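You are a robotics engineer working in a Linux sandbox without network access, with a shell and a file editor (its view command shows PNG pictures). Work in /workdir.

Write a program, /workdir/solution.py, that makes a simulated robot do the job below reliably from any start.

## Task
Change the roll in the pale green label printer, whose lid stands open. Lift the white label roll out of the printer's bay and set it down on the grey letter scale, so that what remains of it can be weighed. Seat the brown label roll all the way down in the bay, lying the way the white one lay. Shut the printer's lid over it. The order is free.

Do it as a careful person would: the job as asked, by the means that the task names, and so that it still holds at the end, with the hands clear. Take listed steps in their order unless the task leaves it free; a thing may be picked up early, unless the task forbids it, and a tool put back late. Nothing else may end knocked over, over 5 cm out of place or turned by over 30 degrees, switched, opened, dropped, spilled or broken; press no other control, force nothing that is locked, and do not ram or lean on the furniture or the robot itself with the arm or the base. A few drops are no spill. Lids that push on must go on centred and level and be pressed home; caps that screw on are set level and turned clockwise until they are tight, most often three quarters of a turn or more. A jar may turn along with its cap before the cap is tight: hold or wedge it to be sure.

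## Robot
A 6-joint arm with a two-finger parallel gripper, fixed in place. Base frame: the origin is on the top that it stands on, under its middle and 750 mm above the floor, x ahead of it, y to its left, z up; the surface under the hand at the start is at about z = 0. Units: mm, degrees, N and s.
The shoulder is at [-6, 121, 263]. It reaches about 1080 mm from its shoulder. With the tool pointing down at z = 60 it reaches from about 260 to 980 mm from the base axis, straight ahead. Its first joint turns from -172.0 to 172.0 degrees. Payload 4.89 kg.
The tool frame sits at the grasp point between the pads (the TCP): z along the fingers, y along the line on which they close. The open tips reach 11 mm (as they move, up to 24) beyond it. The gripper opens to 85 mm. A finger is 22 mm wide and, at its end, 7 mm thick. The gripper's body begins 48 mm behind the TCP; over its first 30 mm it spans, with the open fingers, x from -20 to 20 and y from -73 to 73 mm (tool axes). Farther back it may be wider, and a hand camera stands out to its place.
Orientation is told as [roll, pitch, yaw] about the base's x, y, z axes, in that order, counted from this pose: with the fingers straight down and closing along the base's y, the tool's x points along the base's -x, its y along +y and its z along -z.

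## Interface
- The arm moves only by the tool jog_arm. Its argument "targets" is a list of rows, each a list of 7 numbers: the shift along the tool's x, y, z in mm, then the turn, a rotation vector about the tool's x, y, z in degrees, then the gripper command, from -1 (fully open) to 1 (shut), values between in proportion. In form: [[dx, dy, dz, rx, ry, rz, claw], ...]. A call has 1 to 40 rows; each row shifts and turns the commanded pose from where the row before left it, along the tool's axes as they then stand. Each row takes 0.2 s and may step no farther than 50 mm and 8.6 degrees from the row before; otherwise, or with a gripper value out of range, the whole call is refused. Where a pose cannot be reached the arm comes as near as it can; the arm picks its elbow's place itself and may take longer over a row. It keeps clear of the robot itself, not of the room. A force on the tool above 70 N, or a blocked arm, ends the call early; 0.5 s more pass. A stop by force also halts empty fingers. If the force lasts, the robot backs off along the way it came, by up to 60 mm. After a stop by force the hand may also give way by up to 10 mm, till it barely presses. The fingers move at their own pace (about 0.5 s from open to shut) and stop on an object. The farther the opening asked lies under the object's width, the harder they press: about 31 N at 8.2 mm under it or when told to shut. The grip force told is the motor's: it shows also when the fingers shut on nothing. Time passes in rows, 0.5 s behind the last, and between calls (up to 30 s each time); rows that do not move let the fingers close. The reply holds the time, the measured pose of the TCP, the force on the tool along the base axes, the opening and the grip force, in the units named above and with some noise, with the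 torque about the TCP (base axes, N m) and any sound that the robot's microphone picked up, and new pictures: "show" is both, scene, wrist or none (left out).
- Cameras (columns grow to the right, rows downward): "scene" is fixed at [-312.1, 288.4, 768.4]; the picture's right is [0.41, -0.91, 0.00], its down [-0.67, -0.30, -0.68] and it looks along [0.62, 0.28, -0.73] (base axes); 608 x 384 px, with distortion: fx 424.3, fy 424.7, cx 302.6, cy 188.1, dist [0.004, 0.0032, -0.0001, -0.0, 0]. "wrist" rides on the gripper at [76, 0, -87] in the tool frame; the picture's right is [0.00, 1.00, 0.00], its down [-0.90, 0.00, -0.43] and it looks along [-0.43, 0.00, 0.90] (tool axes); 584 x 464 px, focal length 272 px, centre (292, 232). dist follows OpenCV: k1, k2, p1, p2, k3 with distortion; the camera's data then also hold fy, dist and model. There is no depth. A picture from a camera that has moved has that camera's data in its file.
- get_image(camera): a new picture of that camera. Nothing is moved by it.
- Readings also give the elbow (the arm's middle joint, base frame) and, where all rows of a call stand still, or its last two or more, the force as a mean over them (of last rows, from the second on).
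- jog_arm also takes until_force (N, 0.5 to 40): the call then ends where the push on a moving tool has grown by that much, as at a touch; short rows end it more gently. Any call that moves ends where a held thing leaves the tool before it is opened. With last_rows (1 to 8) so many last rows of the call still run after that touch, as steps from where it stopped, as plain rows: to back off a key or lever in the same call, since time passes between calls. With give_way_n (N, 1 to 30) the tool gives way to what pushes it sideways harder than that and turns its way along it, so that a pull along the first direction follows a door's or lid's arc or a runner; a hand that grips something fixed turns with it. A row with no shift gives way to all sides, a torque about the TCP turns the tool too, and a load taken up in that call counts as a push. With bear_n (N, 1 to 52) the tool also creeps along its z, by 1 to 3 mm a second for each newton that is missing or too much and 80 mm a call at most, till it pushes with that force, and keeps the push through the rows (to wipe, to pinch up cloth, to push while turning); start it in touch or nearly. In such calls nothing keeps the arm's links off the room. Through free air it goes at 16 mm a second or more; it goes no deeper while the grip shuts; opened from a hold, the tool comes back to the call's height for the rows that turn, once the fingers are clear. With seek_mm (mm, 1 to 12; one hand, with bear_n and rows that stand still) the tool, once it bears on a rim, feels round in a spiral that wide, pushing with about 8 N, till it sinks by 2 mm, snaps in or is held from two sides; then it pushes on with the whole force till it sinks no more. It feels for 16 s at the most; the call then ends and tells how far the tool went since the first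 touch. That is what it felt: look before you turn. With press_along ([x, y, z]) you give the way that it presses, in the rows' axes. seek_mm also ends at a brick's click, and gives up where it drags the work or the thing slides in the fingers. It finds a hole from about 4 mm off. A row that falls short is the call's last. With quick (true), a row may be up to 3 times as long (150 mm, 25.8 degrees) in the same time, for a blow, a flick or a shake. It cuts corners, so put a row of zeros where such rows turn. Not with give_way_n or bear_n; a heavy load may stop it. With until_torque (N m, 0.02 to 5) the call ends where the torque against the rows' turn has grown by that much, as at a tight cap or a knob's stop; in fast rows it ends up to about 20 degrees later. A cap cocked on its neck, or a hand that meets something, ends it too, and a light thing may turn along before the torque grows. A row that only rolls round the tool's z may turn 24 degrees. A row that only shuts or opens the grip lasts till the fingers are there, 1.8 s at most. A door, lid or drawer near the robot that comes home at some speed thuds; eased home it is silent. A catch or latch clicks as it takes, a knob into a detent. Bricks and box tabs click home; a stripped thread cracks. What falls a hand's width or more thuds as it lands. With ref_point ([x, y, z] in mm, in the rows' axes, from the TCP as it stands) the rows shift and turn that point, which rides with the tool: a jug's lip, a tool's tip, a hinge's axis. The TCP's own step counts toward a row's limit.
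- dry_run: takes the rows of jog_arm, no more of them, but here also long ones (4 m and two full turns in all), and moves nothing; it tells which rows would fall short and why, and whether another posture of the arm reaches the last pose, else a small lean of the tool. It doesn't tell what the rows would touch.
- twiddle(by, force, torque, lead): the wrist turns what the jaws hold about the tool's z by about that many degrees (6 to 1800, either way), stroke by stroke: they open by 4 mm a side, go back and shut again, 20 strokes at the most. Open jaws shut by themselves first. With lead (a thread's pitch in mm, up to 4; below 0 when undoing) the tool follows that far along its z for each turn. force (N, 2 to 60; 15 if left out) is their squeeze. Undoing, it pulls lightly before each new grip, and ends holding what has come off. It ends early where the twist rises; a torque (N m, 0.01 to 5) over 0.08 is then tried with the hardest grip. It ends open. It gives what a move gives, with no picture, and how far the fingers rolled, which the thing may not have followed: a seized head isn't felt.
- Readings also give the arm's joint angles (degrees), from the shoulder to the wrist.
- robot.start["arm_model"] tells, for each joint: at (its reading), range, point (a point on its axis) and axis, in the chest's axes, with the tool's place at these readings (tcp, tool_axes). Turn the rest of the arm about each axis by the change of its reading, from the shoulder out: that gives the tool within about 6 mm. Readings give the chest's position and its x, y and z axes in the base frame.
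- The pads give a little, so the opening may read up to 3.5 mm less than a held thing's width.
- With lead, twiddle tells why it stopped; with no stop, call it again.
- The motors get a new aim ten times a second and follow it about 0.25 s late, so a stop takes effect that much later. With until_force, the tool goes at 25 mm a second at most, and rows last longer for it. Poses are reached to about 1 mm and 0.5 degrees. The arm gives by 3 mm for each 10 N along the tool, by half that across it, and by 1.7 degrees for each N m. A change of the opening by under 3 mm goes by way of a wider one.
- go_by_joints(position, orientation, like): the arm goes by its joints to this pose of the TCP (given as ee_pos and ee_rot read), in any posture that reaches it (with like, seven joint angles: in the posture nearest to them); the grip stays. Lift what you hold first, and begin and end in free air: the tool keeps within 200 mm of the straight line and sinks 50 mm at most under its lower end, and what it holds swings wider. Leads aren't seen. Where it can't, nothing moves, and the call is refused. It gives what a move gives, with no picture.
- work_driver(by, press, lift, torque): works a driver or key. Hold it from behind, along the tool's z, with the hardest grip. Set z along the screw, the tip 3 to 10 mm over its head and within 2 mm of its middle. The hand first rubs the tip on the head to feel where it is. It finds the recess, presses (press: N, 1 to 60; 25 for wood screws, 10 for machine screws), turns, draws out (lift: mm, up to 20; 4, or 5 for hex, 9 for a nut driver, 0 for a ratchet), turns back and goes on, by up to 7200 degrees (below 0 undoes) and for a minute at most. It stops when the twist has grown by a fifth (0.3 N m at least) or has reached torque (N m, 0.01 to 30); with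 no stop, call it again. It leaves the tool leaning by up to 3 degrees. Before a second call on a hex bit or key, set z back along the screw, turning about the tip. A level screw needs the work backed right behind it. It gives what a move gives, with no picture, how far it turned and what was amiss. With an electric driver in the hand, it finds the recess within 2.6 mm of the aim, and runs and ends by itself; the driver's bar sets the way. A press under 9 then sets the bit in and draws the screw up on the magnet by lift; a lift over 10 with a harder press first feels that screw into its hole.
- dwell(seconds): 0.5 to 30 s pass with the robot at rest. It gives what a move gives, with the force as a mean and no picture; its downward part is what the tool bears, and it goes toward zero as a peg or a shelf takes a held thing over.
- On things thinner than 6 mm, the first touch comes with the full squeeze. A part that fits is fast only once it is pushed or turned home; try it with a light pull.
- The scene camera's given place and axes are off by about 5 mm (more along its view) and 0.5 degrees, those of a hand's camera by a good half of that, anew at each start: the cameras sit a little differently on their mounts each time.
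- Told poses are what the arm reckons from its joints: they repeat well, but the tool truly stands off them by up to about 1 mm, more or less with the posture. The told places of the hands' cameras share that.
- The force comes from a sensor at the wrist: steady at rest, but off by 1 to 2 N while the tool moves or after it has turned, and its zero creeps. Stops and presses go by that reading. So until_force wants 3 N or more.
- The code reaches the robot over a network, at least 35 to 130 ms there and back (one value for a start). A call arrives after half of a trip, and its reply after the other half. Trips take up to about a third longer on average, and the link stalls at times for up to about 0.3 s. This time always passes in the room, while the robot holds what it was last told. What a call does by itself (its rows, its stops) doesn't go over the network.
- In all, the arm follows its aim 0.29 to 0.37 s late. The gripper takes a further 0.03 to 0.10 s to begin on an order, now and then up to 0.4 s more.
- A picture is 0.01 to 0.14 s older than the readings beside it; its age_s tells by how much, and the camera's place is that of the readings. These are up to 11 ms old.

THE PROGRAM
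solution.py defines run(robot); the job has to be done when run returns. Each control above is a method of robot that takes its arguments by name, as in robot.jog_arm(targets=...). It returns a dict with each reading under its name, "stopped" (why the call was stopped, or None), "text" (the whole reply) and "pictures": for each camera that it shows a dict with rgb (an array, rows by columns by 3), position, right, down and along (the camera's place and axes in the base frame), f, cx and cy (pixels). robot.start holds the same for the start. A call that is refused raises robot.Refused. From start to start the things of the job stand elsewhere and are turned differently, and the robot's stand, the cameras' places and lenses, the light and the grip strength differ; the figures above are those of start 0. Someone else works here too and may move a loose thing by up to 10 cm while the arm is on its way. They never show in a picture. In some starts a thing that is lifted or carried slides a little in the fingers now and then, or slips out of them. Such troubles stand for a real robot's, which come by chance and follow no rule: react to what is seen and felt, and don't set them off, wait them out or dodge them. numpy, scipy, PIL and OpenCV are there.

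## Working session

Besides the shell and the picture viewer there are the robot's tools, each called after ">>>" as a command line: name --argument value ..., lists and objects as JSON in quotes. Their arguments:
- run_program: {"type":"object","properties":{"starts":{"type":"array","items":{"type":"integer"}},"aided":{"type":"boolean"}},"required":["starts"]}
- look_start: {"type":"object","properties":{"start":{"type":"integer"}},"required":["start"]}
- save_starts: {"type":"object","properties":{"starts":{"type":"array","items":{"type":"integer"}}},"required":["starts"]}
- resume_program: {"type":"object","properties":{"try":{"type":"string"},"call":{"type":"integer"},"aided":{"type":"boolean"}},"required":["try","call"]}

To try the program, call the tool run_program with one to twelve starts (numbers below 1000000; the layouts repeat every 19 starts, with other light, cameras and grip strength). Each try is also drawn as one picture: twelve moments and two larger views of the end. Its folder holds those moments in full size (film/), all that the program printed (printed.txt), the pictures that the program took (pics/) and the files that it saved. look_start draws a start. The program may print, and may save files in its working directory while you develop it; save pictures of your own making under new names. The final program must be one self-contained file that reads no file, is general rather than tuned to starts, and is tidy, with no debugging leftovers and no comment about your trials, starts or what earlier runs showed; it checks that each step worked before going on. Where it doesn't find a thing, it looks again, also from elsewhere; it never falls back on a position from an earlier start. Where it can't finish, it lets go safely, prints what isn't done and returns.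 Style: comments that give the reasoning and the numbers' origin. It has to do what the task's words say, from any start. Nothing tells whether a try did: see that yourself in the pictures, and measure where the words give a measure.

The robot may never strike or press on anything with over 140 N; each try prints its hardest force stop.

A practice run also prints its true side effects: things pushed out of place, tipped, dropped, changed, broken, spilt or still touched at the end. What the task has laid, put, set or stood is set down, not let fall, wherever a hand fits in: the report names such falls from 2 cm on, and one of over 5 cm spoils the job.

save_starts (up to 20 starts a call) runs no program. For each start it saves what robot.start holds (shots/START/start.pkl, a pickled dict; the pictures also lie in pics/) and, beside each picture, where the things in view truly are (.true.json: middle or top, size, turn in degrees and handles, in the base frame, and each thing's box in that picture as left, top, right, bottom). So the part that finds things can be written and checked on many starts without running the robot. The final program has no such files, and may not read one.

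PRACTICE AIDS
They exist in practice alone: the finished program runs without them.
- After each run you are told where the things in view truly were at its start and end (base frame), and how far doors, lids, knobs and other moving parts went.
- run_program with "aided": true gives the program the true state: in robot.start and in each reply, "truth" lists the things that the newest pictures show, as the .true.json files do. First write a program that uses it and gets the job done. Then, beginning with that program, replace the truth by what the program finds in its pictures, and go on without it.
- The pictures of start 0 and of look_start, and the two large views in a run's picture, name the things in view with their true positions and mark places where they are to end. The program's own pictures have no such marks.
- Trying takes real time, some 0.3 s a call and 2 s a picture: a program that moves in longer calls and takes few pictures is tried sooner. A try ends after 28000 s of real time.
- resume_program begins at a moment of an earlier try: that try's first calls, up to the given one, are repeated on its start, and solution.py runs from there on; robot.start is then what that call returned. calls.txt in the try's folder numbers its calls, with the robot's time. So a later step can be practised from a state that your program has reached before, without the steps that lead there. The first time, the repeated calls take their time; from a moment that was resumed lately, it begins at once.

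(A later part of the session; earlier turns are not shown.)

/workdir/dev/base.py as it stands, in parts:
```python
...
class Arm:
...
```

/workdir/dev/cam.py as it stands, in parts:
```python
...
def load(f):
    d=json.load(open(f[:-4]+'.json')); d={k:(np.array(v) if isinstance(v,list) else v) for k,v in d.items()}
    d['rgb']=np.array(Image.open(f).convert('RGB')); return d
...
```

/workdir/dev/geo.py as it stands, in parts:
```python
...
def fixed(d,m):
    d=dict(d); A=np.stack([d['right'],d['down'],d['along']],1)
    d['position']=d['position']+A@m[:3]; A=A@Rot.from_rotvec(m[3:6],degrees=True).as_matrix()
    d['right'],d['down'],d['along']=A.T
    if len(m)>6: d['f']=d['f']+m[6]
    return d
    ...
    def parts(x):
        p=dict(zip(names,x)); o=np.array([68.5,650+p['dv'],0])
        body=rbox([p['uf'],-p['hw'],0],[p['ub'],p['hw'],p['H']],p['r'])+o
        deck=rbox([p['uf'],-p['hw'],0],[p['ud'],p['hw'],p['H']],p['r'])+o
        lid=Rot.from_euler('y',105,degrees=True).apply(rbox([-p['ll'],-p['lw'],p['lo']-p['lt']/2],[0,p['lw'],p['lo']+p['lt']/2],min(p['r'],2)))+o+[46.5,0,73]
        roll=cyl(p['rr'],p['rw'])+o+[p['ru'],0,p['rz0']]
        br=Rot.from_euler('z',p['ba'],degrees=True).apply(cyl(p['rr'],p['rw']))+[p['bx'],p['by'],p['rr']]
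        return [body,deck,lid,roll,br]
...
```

View /tmp/v.png

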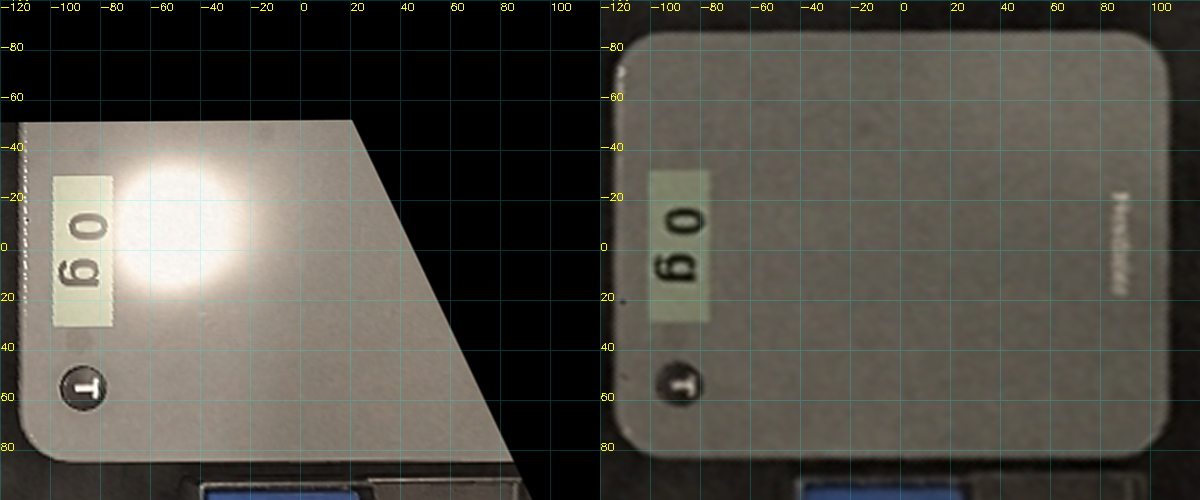

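```bash
cd /workdir; cat > dev/p1_vision.py <<'E'
"""Change the roll in the label printer.

The white roll goes from the bay onto the letter scale, the brown roll goes
into the bay's forks, and the lid is pushed shut.

Things are found by colour and silhouette, then measured by fitting their
outlines in the hand camera's pictures. Rolls are held by their flat ends,
above the axle: across the diameter the hand's knuckles would meet the lid.

Units are mm, degrees and N. Poses are 4 x 4 matrices in the base frame.
"""
import itertools
from collections import namedtuple

import cv2
import numpy as np
from scipy.ndimage import binary_fill_holes, map_coordinates
from scipy.optimize import least_squares
from scipy.spatial.transform import Rotation

# ------------------------------------------------------------------ dimensions
# These are the things' own measured sizes; where they stand is always seen.

# Roll: origin in its middle, y along the axle.
ROLL_RADIUS = 23.8
ROLL_WIDTH = 52.2
AXLE_RADIUS = 4.0
AXLE_LENGTH = 76.0

# Printer: origin on the desk under the seated roll, x towards the hinge.
PRINTER_FRONT = -103.3
PRINTER_BACK = 45.3
PRINTER_SIDE = 51.6
PRINTER_TOP = 69.6
DECK_BACK = -40.7               # where the deck with the keys ends and the bay begins
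KEYS = [(-81.0, -25.0, 71.0), (-81.0, 25.0, 71.0)]
SEAT_HEIGHT = 34.0              # of the axle, down in the forks
PRONG_TOP = 42.0                # the forks' slots are 11 wide: 1.5 of play each way
HINGE = np.array([46.5, 0.0, 73.0])
LID_LENGTH = 86.0
LID_TAB_END = 102.0             # a tab, 34 wide, overhangs the lid's free edge
LID_HALF_THICKNESS = 2.5
LID_OPEN = 105.0

# Scale: origin on the desk under its middle, display and tare key towards -x.
SCALE_HALF = np.array([110.0, 85.0])
SCALE_CORNER = 20.0
SCALE_TOP = 18.0
SCALE_MARKS = [(-86.0, -55.0, 18.0), (-86.0, -9.0, 18.0), (-86.0, 9.0, 18.0)]
PAN_MIDDLE = 18.0               # the free pan, about 140 square, lies behind the display

# Hand: how far the fingertips reach beyond the TCP at each opening.
OPENINGS = [0.0, 52.0, 66.0, 85.0]
TIP_REACH = [23.6, 20.0, 16.7, 10.5]
CAMERA_IN_TOOL = np.array([76.0, 0.0, -87.0])


# -------------------------------------------------------------------- geometry
def frame(position=(0.0, 0.0, 0.0), yaw=0.0, pitch=0.0, roll=0.0):
    pose = np.eye(4)
    pose[:3, :3] = Rotation.from_euler("xyz", [roll, pitch, yaw], degrees=True).as_matrix()
    pose[:3, 3] = position
    return pose


def place(pose, points):
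    return np.asarray(points, float) @ pose[:3, :3].T + pose[:3, 3]


def shifted(pose, by):
    return frame(by) @ pose


def wrap(angle, period=360.0):
    return (angle + period / 2) % period - period / 2


def ramp(value, low, high):
    return np.clip((value - low) / (high - low), 0.0, 1.0)


def box(xs, ys, zs):
    return np.array(list(itertools.product(xs, ys, zs)), float)


def cylinder(radius, length):
    angles = np.radians(np.arange(0, 360, 7.5))
    return np.array([(radius * np.cos(a), y, radius * np.sin(a))
                     for y in (-length / 2, length / 2) for a in angles])


def tip_reach(opening):
    return float(np.interp(opening, OPENINGS, TIP_REACH))


def finger_parts(opening):
    """Convex pieces that enclose the fingers and their links, in the tool frame."""
    inner, tip = opening / 2, tip_reach(opening)
    pad = box((-12, 12), (inner, inner + 12), (tip - 40, tip))
    link = np.vstack([box((-20, 20), (inner, inner + 28), (tip - 38,)),
                      box((-20, 20), (10, 73), (-48, -78))])
    return [part * (1, side, 1) for part in (pad, link) for side in (-1, 1)]


# ---------------------------------------------------------------- what is sought
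# A thing's state is (x, y, z, yaw, extra). The extra is the lid's angle for
# the printer and the axle's slope for a roll.
ROLL_SHAPE = cylinder(ROLL_RADIUS, ROLL_WIDTH)
AXLE_SHAPE = cylinder(AXLE_RADIUS, AXLE_LENGTH)
SIDES = (-PRINTER_SIDE, PRINTER_SIDE)
BODY_SHAPE = box((PRINTER_FRONT, PRINTER_BACK), SIDES, (0, PRINTER_TOP))
DECK_SHAPE = box((PRINTER_FRONT, DECK_BACK), SIDES, (PRINTER_TOP,))
LID_SHAPE = box((-LID_LENGTH, 0), SIDES, (-LID_HALF_THICKNESS, LID_HALF_THICKNESS))
SCALE_SHAPE = np.array([(*((SCALE_HALF - SCALE_CORNER) * np.sign(way) + SCALE_CORNER * way), SCALE_TOP)
                        for way in (np.array([np.cos(a), np.sin(a)])
                                    for a in np.radians(np.arange(7.5, 360, 15)))])


def standing_frame(state):
    return frame(state[:3], yaw=state[3])


def roll_frame(state):
    return frame(state[:3], yaw=state[3], roll=state[4])


def lid_frame(printer):
    return standing_frame(printer) @ frame(HINGE, pitch=printer[4])


def printer_parts(state):
    body = standing_frame(state)
    return [place(body, BODY_SHAPE), place(body, DECK_SHAPE), place(lid_frame(state), LID_SHAPE)]


def roll_parts(state):
    return [place(roll_frame(state), ROLL_SHAPE)]


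def scale_parts(state):
    return [place(standing_frame(state), SCALE_SHAPE)]


# Against the grey desk, the printer's greenness is 0.10 to 0.18 and the brown
# roll's warmth 0.4 to 0.8; the ramps lie about halfway to neutral.
def pale_green(view):
    tinted = ramp(view.greenness, 0.04, 0.08) * ramp(view.warmth, 0.4, 0.25)
    return np.maximum(tinted, view.burnt_out * ramp(view.greenness, 0.0, 0.02))


def brown(view):
    return ramp(view.warmth, 0.2, 0.35) * ramp(abs(view.greenness - 0.04), 0.18, 0.12)


def colourless(view):
    return ramp(abs(view.warmth), 0.4, 0.25) * ramp(abs(view.greenness), 0.10, 0.06)


# marks: dark spots that tell front from back; middle: height of the
# silhouette's middle over the origin; period: turn that leaves it the same.
Kind = namedtuple("Kind", "name parts colour marks middle period usual")
PRINTER = Kind("printer", printer_parts, pale_green, KEYS, 60.0, 360, (0, 0, 0, 0, LID_OPEN))
SCALE = Kind("scale", scale_parts, colourless, SCALE_MARKS, SCALE_TOP, 360, (0, 0, 0, 0, 0))
BROWN_ROLL = Kind("brown roll", roll_parts, brown, [], 0.0, 180, (0, 0, ROLL_RADIUS, 0, 0))
WHITE_ROLL = Kind("white roll", roll_parts, colourless, [], 0.0, 180, (0, 0, ROLL_RADIUS, 0, 0))


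# ---------------------------------------------------------------------- seeing
class View:
    """A picture with its camera. For the hand camera, `mount` corrects the told
    camera pose (shift and turn in its own axes) and `hand` masks the fingers."""

    def __init__(self, picture, mount=np.zeros(6), hand=()):
        self.focal = np.array([picture["f"], picture.get("fy", picture["f"])])
        self.centre = np.array([picture["cx"], picture["cy"]]) - 0.5    # as array indices
        self.told = np.eye(4)
        self.told[:3] = np.column_stack([picture[key] for key in ("right", "down", "along", "position")])
        self.set_mount(mount)

        rgb = np.ascontiguousarray(picture["rgb"])
        if picture.get("dist") is not None:
            matrix = np.diag([*self.focal, 1.0])
            matrix[:2, 2] = self.centre
            rgb = cv2.undistort(rgb, matrix, np.asarray(picture["dist"], float))
        self.rgb = rgb.astype(np.float32)
        self.free = ~self.silhouette(hand, (0, 0), rgb.shape[:2])
        self._take_out_cast()

    def _take_out_cast(self):
        """The desk is grey and fills much of any picture: its tint is the cast."""
        soft = cv2.GaussianBlur(self.rgb, (0, 0), 0.8) + 1.0
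        self.light = soft.mean(axis=2)
        self.burnt_out = soft[..., 1] > 245
        tint = soft / self.light[..., None]
        rows, columns = np.indices(self.light.shape)
        on_desk = self.on_plane(np.dstack([columns, rows]), 0.0)
        greyish = (self.free & (np.ptp(tint, axis=2) < 0.35) & (self.light > 12) & (self.light < 200)
                   & (np.linalg.norm(on_desk, axis=2) < 1200))
        if greyish.any():
            # A clipped pixel has lost the cast along with its colour.
            tint = np.where(self.burnt_out[..., None], tint, tint / np.median(tint[greyish], axis=0))
        red, green, blue = np.moveaxis(tint, 2, 0)
        self.greenness = green - (red + blue) / 2
        self.warmth = red - blue

    def set_mount(self, mount):
        self.pose = self.told @ frame(mount[:3], *mount[3:])

    def project(self, points):
        seen = (np.asarray(points) - self.pose[:3, 3]) @ self.pose[:3, :3]
        return self.centre + self.focal * seen[..., :2] / np.maximum(seen[..., 2:], 10.0)

    def on_plane(self, pixels, height):
        slopes = (np.asarray(pixels) - self.centre) / self.focal
        rays = slopes @ self.pose[:3, :2].T + self.pose[:3, 2]
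        return self.pose[:3, 3] + rays * (height - self.pose[2, 3]) / np.minimum(rays[..., 2:], -1e-3)

    def silhouette(self, parts, corner, shape):
        mask = np.zeros(shape, np.uint8)
        for part in parts:
            sixteenths = np.round((self.project(part) - corner) * 16).astype(np.int32)
            cv2.fillConvexPoly(mask, cv2.convexHull(sixteenths), 1, shift=4)
        return mask.astype(bool)

    def shows(self, pixels):
        return sample(self.free, pixels, order=0, mode="constant")

    def paint(self, kind):
        """How much light of the kind's colour each pixel holds."""
        return kind.colour(self) * self.light


def sample(image, pixels, order=1, mode="nearest"):
    return map_coordinates(image, [pixels[..., 1], pixels[..., 0]], order=order, mode=mode)


def match_blob(view, kind, state, blob, corner):
    """Turn and shift the kind's silhouette onto a blob. Gives (score, state);
    the score is their overlap, less 0.1 if no dark mark is in its place."""
    window = np.s_[corner[1]:corner[1] + blob.shape[0], corner[0]:corner[0] + blob.shape[1]]
    solid = binary_fill_holes(blob)
    holes = cv2.dilate((solid & ~blob).astype(np.uint8), np.ones((5, 5), np.uint8))

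    def drawn(trial):
        return view.silhouette(kind.parts(trial), corner, blob.shape) & view.free[window]

    def spot(mask):
        return view.on_plane(np.argwhere(mask).mean(axis=0)[::-1] + corner, state[2] + kind.middle)[:2]

    def scored(trial):
        mask = drawn(trial)
        score = (mask & solid).sum() / (mask | solid).sum()
        if kind.marks:
            marks = view.project(place(standing_frame(trial), kind.marks)) - corner
            score -= 0.1 * (1 - sample(holes, marks, order=0, mode="constant").mean())
        return score, trial

    def best(trials):
        return max(map(scored, trials), key=lambda entry: entry[0])

    target, turned = spot(solid), []
    for yaw in range(0, kind.period, 15):
        trial = np.array([*state[:3], yaw, state[4]])
        mask = drawn(trial)
        if mask.any():
            trial[:2] += target - spot(mask)
        turned.append(trial)
    score, state = best(turned)
    if score > 0.45:
        moves = np.vstack([np.zeros(5), np.eye(5)[[0, 1, 3]], -np.eye(5)[[0, 1, 3]]])
        for step in (8, 8, 4, 4, 4, 2, 2, 2, 1, 1):
            score, state = best(state + step * moves)
    return score, state


def sightings(view, kind, like=None):
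    """Everything in the view that could be of this kind, as (score, state), best
    first. Blobs are cut at many brightnesses, as the light is not known."""
    usual = np.array(kind.usual if like is None else like, float)
    paint, found = view.paint(kind) * view.free, []
    for level in (20, 30, 42, 56, 72, 90, 110, 130, 150, 170, 190, 210, 230):
        mask = cv2.morphologyEx((paint > level).astype(np.uint8), cv2.MORPH_OPEN, np.ones((3, 3), np.uint8))
        count, labels, stats, middles = cv2.connectedComponentsWithStats(mask, connectivity=4)
        for label in range(1, count):
            left, top, width, height, area = stats[label]
            state = usual.copy()
            state[:2] = view.on_plane(middles[label], usual[2] + kind.middle)[:2]
            if area < 60 or np.hypot(*state[:2]) > 1250:        # specks, or far out of reach
                continue
            outline = cv2.convexHull(view.project(np.vstack(kind.parts(state))).astype(np.float32))
            if not 0.3 < area / max(cv2.contourArea(outline), 1.0) < 1.7:
                continue
            margin = max(width, height) // 2
            x, y = max(left - margin, 0), max(top - margin, 0)
            blob = labels[y:top + height + margin, x:left + width + margin] == label
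            found.append(match_blob(view, kind, state, blob, np.array([x, y])))
    distinct = []
    for score, state in sorted(found, key=lambda entry: -entry[0]):
        if score > 0.55 and all(np.hypot(*(state - other)[:2]) > 30 for _, other in distinct):
            distinct.append((score, state))
    return distinct


Edges = namedtuple("Edges", "first second share normal pixel clear")


def find_edges(view, paint, part, reach):
    """Walk round a convex part's outline and seek, up to `reach` pixels to
    either side, the step where the part's colour ends. Hidden stretches are left out."""
    corners = view.project(part)
    hull = cv2.convexHull(corners.astype(np.float32), returnPoints=False)[:, 0]
    sides = corners[np.roll(hull, -1)] - corners[hull]
    lengths = np.linalg.norm(sides, axis=1) + 1e-9
    starts = np.r_[0, np.cumsum(lengths)]
    along = np.linspace(0, starts[-1], int(np.clip(starts[-1] / 3, 30, 300)), endpoint=False)
    side = np.searchsorted(starts, along, "right") - 1
    share = ((along - starts[side]) / lengths[side])[:, None]
    points = corners[hull[side]] + share * sides[side]
    normals = sides[side, ::-1] * (1, -1) / lengths[side, None]

    offsets = np.arange(-reach, reach + 0.01, 0.25)

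    def across(image, outwards):
        return sample(image, points[:, None] + normals[:, None] * (offsets + outwards)[:, None])

    step = np.linalg.norm([across(view.rgb[..., c], -0.75) - across(view.rgb[..., c], 0.75)
                           for c in range(3)], axis=0)
    inside, outside = across(paint, -2.0), across(paint, 2.0)
    # The square root keeps a bright edge far off from outbidding a dim one close by.
    merit = (np.sqrt(step) * ramp((inside - outside) / (inside + 10), 0.03, 0.15)
             * (1 - 0.3 * (offsets / (reach + 3)) ** 2))
    peak = merit.argmax(axis=1)
    clear = (merit.max(axis=1) > 4.0) & (peak > 0) & (peak < len(offsets) - 1)
    pixels = points + normals * offsets[peak, None]
    seen = view.shows(points + 3 * normals) & view.shows(points - 3 * normals)
    return Edges(*(values[seen] for values in
                   (hull[side], np.roll(hull, -1)[side], share, normals, pixels, clear)))


def edge_errors(view, part, edges):
    corners = view.project(part)
    points = corners[edges.first] * (1 - edges.share) + corners[edges.second] * edges.share
    return ((points - edges.pixel) * edges.normal).sum(axis=1)[edges.clear]


Fit = namedtuple("Fit", "state support mount")
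# How far the hand camera may sit off its told pose: mm, then degrees.
MOUNT_SPREAD = np.array([3.0, 3.0, 4.0, 0.3, 0.3, 0.3])


def fit_outline(views, kind, guess, spread, reaches=(8, 5, 3, 2), calibrate=False):
    """Fit the state to the outlines in all views; `spread` says how far each of
    its numbers may be off. Support is, for each part, the share of the visible
    outline that lies on an edge. With `calibrate`, the hand camera's mount is
    fitted too, which takes views from several sides."""
    spread = np.r_[spread, MOUNT_SPREAD] if calibrate else np.array(spread, float)
    origin = np.r_[guess, np.zeros(len(spread) - 5)]
    paints = [view.paint(kind) for view in views]

    def parts_at(change):
        values = origin + change * spread
        if calibrate:
            for view in views:
                view.set_mount(values[5:])
        return kind.parts(values[:5])

    def errors(change, edges):
        return [np.concatenate([edge_errors(view, part, found) for view, found in zip(views, row)])
                for part, row in zip(parts_at(change), edges)]

    def cost(change, edges, tolerance):
        # Cauchy's loss on the edges, since some belong to other things.
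        off = np.concatenate(errors(change, edges)) / tolerance
        return np.r_[np.sign(off) * np.sqrt(np.log1p(off ** 2)), change]

    change = np.zeros(len(spread))
    for reach in reaches:
        edges = [[find_edges(view, paint, part, reach) for view, paint in zip(views, paints)]
                 for part in parts_at(change)]
        change = least_squares(cost, change, args=(edges, reach / 4), max_nfev=15).x
    support = [(abs(off) < 1.2).sum() / max(sum(len(found.clear) for found in row), 20)
               for off, row in zip(errors(change, edges), edges)]
    values = origin + change * spread
    return Fit(values[:5], np.array(support), values[5:])
E
cat > dev/t_scene.py <<'E'
import sys,pickle,json,time; sys.path.insert(0,'/workdir/dev')
from p1_vision import *
np.set_printoptions(precision=2,suppress=True,linewidth=200)
from multiprocessing import Pool
def one(s):
    t={x['name']:x for x in json.load(open(f'/workdir/shots/{s}/pics/000_scene.true.json'))['things']}
    v=View(pickle.load(open(f'/workdir/shots/{s}/start.pkl','rb'))['pictures']['scene'])
    out=[]
    for k,n in((PRINTER,'white label roll'),(SCALE,'letter scale pan'),(BROWN_ROLL,'kraft label roll')):
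        if n not in t: out.append([np.nan]*7); continue
        t0=time.time();f=sightings(v,k); x=t[n]; c=np.array(x.get('centre',x.get('top')))[:2]; yaw=x['yaw']+90
        if k is SCALE: c=c-18*np.array([np.cos(np.radians(yaw)),np.sin(np.radians(yaw))])
        good=[(i,sc,st) for i,(sc,st) in enumerate(f) if np.hypot(*(st[:2]-c))<45]
        bad=[sc for sc,st in f if np.hypot(*(st[:2]-c))>=45]
        if good: i,sc,st=good[0]; out.append([i,sc,np.hypot(*(st[:2]-c)),abs(wrap(st[3]-yaw,k.period)),max(bad+[0]),len(bad),time.time()-t0])
        else: out.append([9,0,0,0,max(bad+[0]),len(bad),time.time()-t0])
    return out
if __name__=='__main__':
    import os
    ss=sorted(int(x) for x in os.listdir('/workdir/shots'))
    r=np.array(Pool(2).map(one,ss))
    for j,n in enumerate(('printer','scale','brown')):
        print(n,'rank score err yawerr bestbad nbad time'); print(np.nanpercentile(r[:,j],[0,10,50,90,100],axis=0))
        for s,x in zip(ss,r[:,j]):
            if x[0]>0 or x[3]>15 or x[1]<.75: print('  ',s,x)
E
OMP_NUM_THREADS=1 python3 dev/t_scene.py
```

```text
printer rank score err yawerr bestbad nbad time
[[ 0.    0.67  0.75  0.    0.    0.    0.13]
 [ 0.    0.93  2.62  0.    0.    0.    0.18]
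 [ 0.    0.96  8.17  0.    0.    0.    0.37]
 [ 0.    0.97 17.47  2.    0.74  2.    0.72]
 [ 0.    0.98 26.45  4.    0.83  3.    1.01]]
   34 [ 0.    0.74 17.43  2.    0.63  1.    0.43]
   43 [0.   0.67 8.47 2.   0.   0.   0.19]
scale rank score err yawerr bestbad nbad time
[[ 0.    0.9   1.75  0.    0.    0.    0.2 ]
 [ 0.    0.96  2.91  0.    0.58  1.    0.32]
 [ 0.    0.99  7.09  0.    0.67  2.    0.49]
 [ 0.    0.99 17.61  0.    0.8   5.    0.72]
 [ 0.    0.99 28.92  1.    0.83  7.    0.92]]
brown rank score err yawerr bestbad nbad time
[[ 0.    0.    0.    0.    0.68  4.    0.23]
 [ 0.    0.85  3.26  0.    0.75  7.    0.29]
 [ 0.    0.94  9.09  2.    0.84 16.5   0.41]
 [ 1.    0.97 15.92  4.1   0.92 21.    0.63]
 [ 9.    0.98 26.56 27.    0.97 27.    0.75]]
   1 [ 1.    0.95 13.22  0.    0.97 18.    0.48]
   3 [ 1.    0.84  8.27 10.    0.87 18.    0.63]
   22 [ 3.    0.83 18.29  6.    0.86 24.    0.65]
   25 [ 1.    0.85 11.09  4.    0.91 18.    0.51]
   34 [ 9.    0.    0.    0.    0.78 19.    0.36]
   35 [ 7.    0.69 16.09 27.    0.91 15.    0.51]
   41 [ 1.    0.84  5.15  2.    0.88 13.    0.56]
   51 [ 9.    0.69 13.45  4.    0.77 19.    0.3 ]
   59 [ 1.    0.92 13.17  3.    0.92 15.    0.29]
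```

```bash
cd /workdir; cat > dev/show.py <<'E'
import sys,pickle; sys.path.insert(0,'/workdir/dev')
from p1_vision import *
from PIL import Image
def draw(im,v,k,st,col,txt='',s=1):
    for p in k.parts(st):
        h=cv2.convexHull(((v.project(p)+.5)*s*16-8).astype(np.int32)); cv2.polylines(im,[h],True,col,1,cv2.LINE_AA,4)
    cv2.putText(im,txt,tuple(int(x) for x in h[0,0]//16),0,.35,col)
if __name__=='__main__':
    ims=[]
    for s in sys.argv[1:]:
        v=View(pickle.load(open(f'/workdir/shots/{s}/start.pkl','rb'))['pictures']['scene']); im=v.rgb.astype(np.uint8)
        for k,c,n in((PRINTER,(0,255,0),1),(BROWN_ROLL,(0,255,255),4)):
            for sc,st in sightings(v,k)[:n]: draw(im,v,k,st,c,'%.2f'%sc)
        ims.append(im)
    Image.fromarray(np.vstack([np.hstack(ims[i:i+2]) for i in range(0,len(ims),2)])).save('/tmp/v.png')
E
python3 dev/show.py 34 43 35 51 22 1
```

```text
(no output)
```

View /tmp/v.png

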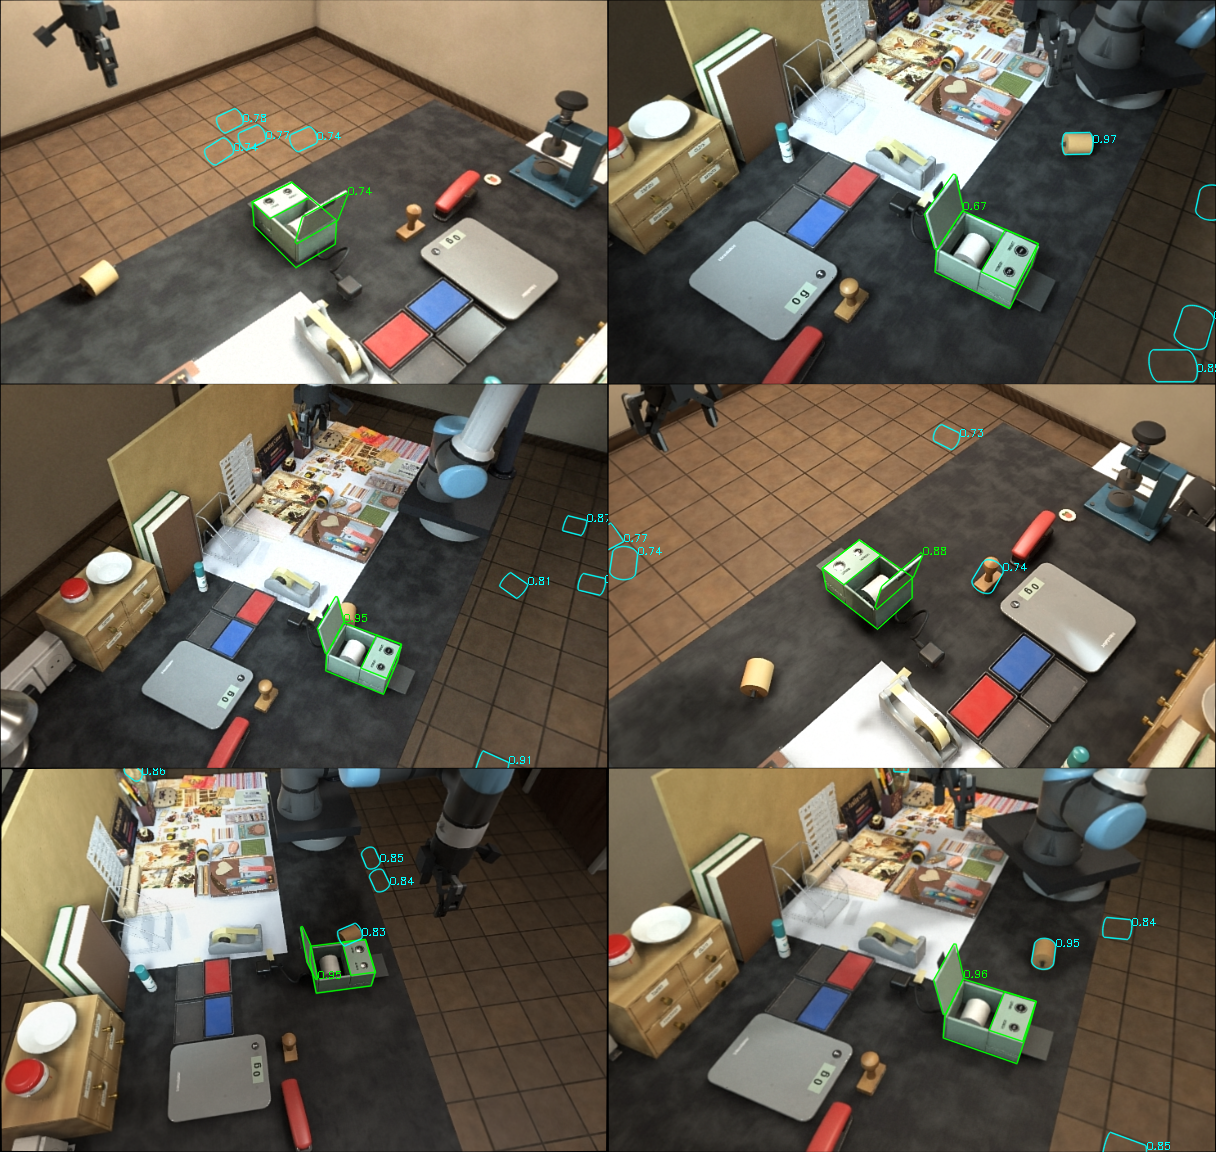

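```bash
cd /workdir; python3 - <<'E'
p='dev/p1_vision.py'; s=open(p).read()
s=s.replace('''    tinted = ramp(view.greenness, 0.04, 0.08) * ramp(view.warmth, 0.4, 0.25)
    return np.maximum(tinted, view.burnt_out * ramp(view.greenness, 0.0, 0.02))
''','''    tinted = ramp(view.greenness / view.headroom, 0.03, 0.07) * ramp(view.warmth, 0.4, 0.25)
    return np.maximum(tinted, view.light > 247)     # clipped to white, it may be green too
''')
s=s.replace("ramp(view.warmth, 0.2, 0.35) *","ramp(view.warmth / view.headroom, 0.2, 0.35) *")
s=s.replace('''        self.burnt_out = soft[..., 1] > 245
''','''        # Near white, colours and cast wash out: this share of them is left.
        self.headroom = np.clip((262 - self.light) / 70, 0.2, 1.0)
''')
s=s.replace('''            # A clipped pixel has lost the cast along with its colour.
            tint = np.where(self.burnt_out[..., None], tint, tint / np.median(tint[greyish], axis=0))
''','''            cast = np.median(tint[greyish & (self.light <= np.median(self.light[greyish]))], axis=0)
            tint = tint / cast ** self.headroom[..., None]
''')
s=s.replace("The desk is grey and","The desk is dark grey and")
s=s.replace('''    """Turn and shift the kind's silhouette onto a blob. Gives (score, state);
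    the score is their overlap, less 0.1 if no dark mark is in its place."""
    window = np.s_[corner[1]:corner[1] + blob.shape[0], corner[0]:corner[0] + blob.shape[1]]
''','''    """Turn and shift the kind's silhouette onto a blob. Gives (score, state);
    the score is their overlap, less 0.1 if no dark mark is in its place."""
    corner = np.array([window[1].start, window[0].start])
''').replace("def match_blob(view, kind, state, blob, corner)","def match_blob(view, kind, state, blob, window)")
s=s.replace('''            x, y = max(left - margin, 0), max(top - margin, 0)
            blob = labels[y:top + height + margin, x:left + width + margin] == label
            found.append(match_blob(view, kind, state, blob, np.array([x, y])))
''','''            window = np.s_[max(top - margin, 0):top + height + margin,
                           max(left - margin, 0):left + width + margin]
            blob = labels[window] == label
            score, state = match_blob(view, kind, state, blob, window)
            found.append((score - 0.5 * blending(blob, paint[window], view.free[window]), state))
''')
s=s.replace('''def sightings(view''','''def blending(blob, paint, free):
    """The share of a band round the blob that has its colour too or is out of
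    sight. It tells a whole thing from a floor tile or a part of something larger."""
    distance = cv2.distanceTransform(np.pad(~binary_fill_holes(blob), 8, constant_values=1)
                                     .astype(np.uint8), cv2.DIST_L2, 3)
    alike = np.pad((paint > 0.6 * np.median(paint[blob])) | ~free, 8, constant_values=1)
    return alike[(distance > 3) & (distance < 7)].mean()


def sightings(view''')
open(p,'w').write(s)
E
OMP_NUM_THREADS=1 python3 dev/t_scene.py
```

```text
printer rank score err yawerr bestbad nbad time
[[ 0.    0.    0.    0.    0.    0.    0.12]
 [ 0.    0.    0.    0.    0.    0.    0.25]
 [ 0.    0.95  7.18  0.    0.    0.    0.53]
 [ 9.    0.97 18.02  1.    0.67  2.    0.94]
 [ 9.    0.98 28.55  7.    0.77  4.    1.25]]
   4 [9.   0.   0.   0.   0.   0.   0.97]
   6 [9.   0.   0.   0.   0.67 2.   0.79]
   7 [9.   0.   0.   0.   0.   0.   0.34]
   24 [9.   0.   0.   0.   0.63 2.   0.99]
   35 [9.   0.   0.   0.   0.64 1.   0.34]
   39 [9.   0.   0.   0.   0.67 4.   1.24]
   41 [9.   0.   0.   0.   0.   0.   0.26]
   42 [9.   0.   0.   0.   0.   0.   0.52]
   43 [9.   0.   0.   0.   0.   0.   0.12]
   50 [9.   0.   0.   0.   0.6  2.   0.36]
   52 [9.   0.   0.   0.   0.64 1.   0.87]
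   57 [9.   0.   0.   0.   0.6  1.   0.38]
scale rank score err yawerr bestbad nbad time
[[ 0.    0.89  1.46  0.    0.    0.    0.17]
 [ 0.    0.95  2.91  0.    0.    0.    0.32]
 [ 0.    0.98  7.29  0.    0.    0.    0.54]
 [ 0.    0.99 17.41  0.1   0.63  1.    0.76]
 [ 0.    0.99 29.45  2.    0.67  2.    0.91]]
brown rank score err yawerr bestbad nbad time
[[ 0.    0.69  0.61  0.    0.64  1.    0.19]
 [ 0.    0.86  3.62  0.    0.68  1.    0.31]
 [ 0.    0.93  8.89  2.    0.76  3.5   0.44]
 [ 0.    0.96 16.35  5.    0.82  6.    0.61]
 [ 1.    0.98 26.56 25.    0.88  8.    0.88]]
   22 [ 1.    0.83 21.06  8.    0.84  6.    0.39]
   35 [ 1.    0.69 19.61 25.    0.79  3.    0.64]
```

```bash
cd /workdir; python3 - <<'E'
p='dev/p1_vision.py'; s=open(p).read()
s=s.replace('''    tinted = ramp(view.greenness / view.headroom, 0.03, 0.07) * ramp(view.warmth, 0.4, 0.25)
    return np.maximum(tinted, view.light > 247)     # clipped to white, it may be green too
''','''    return ramp(view.greenness / np.sqrt(view.headroom), 0.035, 0.075) * ramp(view.warmth, 0.4, 0.25)
''')
s=s.replace('''        self.headroom = np.clip((262 - self.light) / 70, 0.2, 1.0)
''','''        self.headroom = np.clip((262 - self.light) / 70, 0.2, 1.0)
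        self.burnt_out = self.light > 235
''')
s=s.replace('''    def drawn(trial):
        return view.silhouette(kind.parts(trial), corner, blob.shape) & view.free[window]
''','''    telling = solid | (view.free & ~view.burnt_out)[window]

    def drawn(trial):
        return view.silhouette(kind.parts(trial), corner, blob.shape) & telling
''').replace("np.ones((5, 5), np.uint8))\n\n    telling","np.ones((5, 5), np.uint8))\n    telling")
s=s.replace("paints = [view.paint(kind) for view in views]","paints = [np.where(view.burnt_out, view.light, view.paint(kind)) for view in views]")
open(p,'w').write(s)
E
OMP_NUM_THREADS=1 python3 dev/t_scene.py | head -12
cat > dev/e5.py <<'E'
def run(robot):
    a=Arm(robot)
    for rows in ([[0,300,100,0,0,0,-1]],[[0,300,0,0,0,0,-1],[0,600,0,0,0,0,-1]],[[300,-330,150,0,0,0,-1]],[[0,0,0,0,0,170,-1]],[[0,0,0,0,0,-190,-1]]):
        print(robot.dry_run(targets=rows))
    r=robot.get_image(camera='wrist'); print({k:v for k,v in r.items() if k not in('pictures','text')})
E
cat dev/base.py dev/e5.py > solution.py
```

```text
printer rank score err yawerr bestbad nbad time
[[ 0.    0.73  0.77  0.    0.    0.    0.14]
 [ 0.    0.93  3.09  0.    0.    0.    0.24]
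 [ 0.    0.96  8.55  0.    0.    0.    0.42]
 [ 0.    0.97 17.86  1.    0.67  2.    0.69]
 [ 0.    0.98 26.96  2.    0.82  3.    1.3 ]]
   34 [ 0.    0.73 10.59  0.    0.    0.    0.14]
scale rank score err yawerr bestbad nbad time
[[ 0.    0.89  1.46  0.    0.    0.    0.28]
 [ 0.    0.95  2.91  0.    0.    0.    0.33]
 [ 0.    0.98  7.29  0.    0.    0.    0.58]
 [ 0.    0.99 17.41  0.1   0.63  1.    0.74]
```

>>> resume_program --try "003_start0" --call 0

```text
refused: call: 1 to 83 in that try
```

>>> resume_program --try "003_start0" --call 1

```text
start 0: the program ran to its end; ended at 5 s after 6 calls; force stops 0; side effects: none; picture: runs/008_start0/film.png
truly, at the start (base frame, mm): white label roll middle [69.0, 650.0, 34.0], turned -90.0 degrees; letter scale pan top [383.0, 880.0, 18.0], turned -90.0 degrees; kraft label roll middle [12.0, 422.0, 24.0], turned -108.0 degrees; roll bay top [69.0, 650.0, 8.0], turned -90.0 degrees; label printer lid middle [127.0, 650.0, 117.0], turned to 105.0 degrees (shut 0.0, open 105.0); acrylic organiser middle [555.0, 446.0, 75.0], turned -90.0 degrees; highlighter cap middle [409.0, 293.0, 6.0], turned -90.0 degrees; empty wrapper middle [462.0, 422.0, 1.0], its own corners [[436.0, 467.0, 0.0], [459.0, 370.0, 1.0], [488.0, 377.0, 1.0], [465.0, 474.0, 1.0]], 100% lying open; highlighter cap middle [393.0, 294.0, 6.0], turned -90.0 degrees; metal feather bookmark middle [346.0, 276.0, 16.0], turned -90.0 degrees; lined lace paper middle [521.0, 296.0, 1.0], its own corners [[440.0, 340.0, 1.0], [431.0, 273.0, 1.0], [603.0, 251.0, 1.0], [611.0, 319.0, 1.0]], 100% lying open; star stencil middle [659.0, 236.0, 91.0], turned -90.0 degrees; pencil case flap middle [607.0, 277.0, 38.0],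 turned to -0.0 degrees (shut 0.0, open 110.0); striped lace paper middle [522.0, 290.0, 0.0], its own corners [[427.0, 355.0, 0.0], [436.0, 212.0, 0.0], [618.0, 224.0, 0.0], [609.0, 367.0, 0.0]], 100% lying open; stylus pen middle [425.0, 244.0, 6.0], turned -90.0 degrees; highlighter middle [409.0, 239.0, 6.0], turned -90.0 degrees
truly, at the end (base frame, mm): white label roll middle [69.0, 650.0, 34.0], turned -90.0 degrees; letter scale pan top [383.0, 880.0, 18.0], turned -90.0 degrees; kraft label roll middle [12.0, 422.0, 24.0], turned -108.0 degrees; roll bay top [69.0, 650.0, 8.0], turned -90.0 degrees; label printer lid middle [127.0, 650.0, 117.0], turned to 105.0 degrees (shut 0.0, open 105.0); printer power key middle [-12.0, 675.0, 70.0], slid to -0.0 (shut 0.0, open 2.0); rubber stamp middle [200.0, 840.0, 39.0], turned -90.0 degrees; print key middle [-12.0, 625.0, 70.0], slid to -0.0 (shut 0.0, open 2.0); label printer middle [16.0, 650.0, 35.0], turned -90.0 degrees; stapler arm middle [205.0, 989.0, 41.0], turned to -0.0 degrees (shut 0.0, open 9.0); label printer cord middle [173.0, 648.0, 34.0]; letter scale tare button middle [279.0, 825.0, 19.0], slid to -0.0 (shut 0.0, open 2.0); stapler middle [205.0, 990.0, 16.0], turned -84.0 degrees; label printer plug middle [240.0, 620.0, 22.0], turned -90.0 degrees; letter scale middle [365.0, 880.0, 9.0], turned -90.0 degrees; ink pad middle [400.0, 732.0, 8.0], turned -90.0 degrees
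truly, parts that move: label printer lid turns from 0 (shut) to 105 (open) degrees: 105 at the start, 105 to 105 on the way, 105 at the end; pencil case flap turns from 0 (shut) to 110 (open) degrees: -0 at the start, -0 to -0 on the way, -0 at the end; printer power key slides from 0 (shut) to 2 (open) mm: -0 at the start, -0 to -0 on the way, -0 at the end; print key slides from 0 (shut) to 2 (open) mm: -0 at the start, -0 to -0 on the way, -0 at the end; stapler arm turns from 0 (shut) to 9 (open) degrees: -0 at the start, -0 to -0 on the way, -0 at the end; letter scale tare button slides from 0 (shut) to 2 (open) mm: -0 at the start, -0 to -0 on the way, -0 at the end
{'stopped': None, 'text': 'would fall short: row 1 (row 1: joint 3 at its end (1 is at the shoulder); short by 258.0 mm and 0.0 degrees; no clear posture reaches the last pose from here)', 'would fall short': 'row 1 (row 1: joint 3 at its end (1 is at the shoulder); short by 258.0 mm and 0.0 degrees; no clear posture reaches the last pose from here)', 'pictures': {}}
{'stopped': None, 'text': 'would fall short: row 1, 2 (row 1: joint 3 at its end (1 is at the shoulder); short by 251.0 mm and 0.0 degrees; no clear posture reaches the last pose from here)', 'would fall short': 'row 1, 2 (row 1: joint 3 at its end (1 is at the shoulder); short by 251.0 mm and 0.0 degrees; no clear posture reaches the last pose from here)', 'pictures': {}}
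{'stopped': None, 'text': 'every row is in reach', 'every row is in reach': '', 'pictures': {}}
{'stopped': None, 'text': 'would fall short: row 1 (row 1: joint 6 at its end (1 is at the shoulder); short by 2.0 mm and 75.0 degrees; another posture of the arm reaches the last pose)', 'would fall short': 'row 1 (row 1: joint 6 at its end (1 is at the shoulder); short by 2.0 mm and 75.0 degrees; another posture of the arm reaches the last pose)', 'pictures': {}}
{'stopped': None, 'text': 'every row is in reach', 'every row is in reach': '', 'pictures': {}}
{'stopped': None, 'taken': ''}
```

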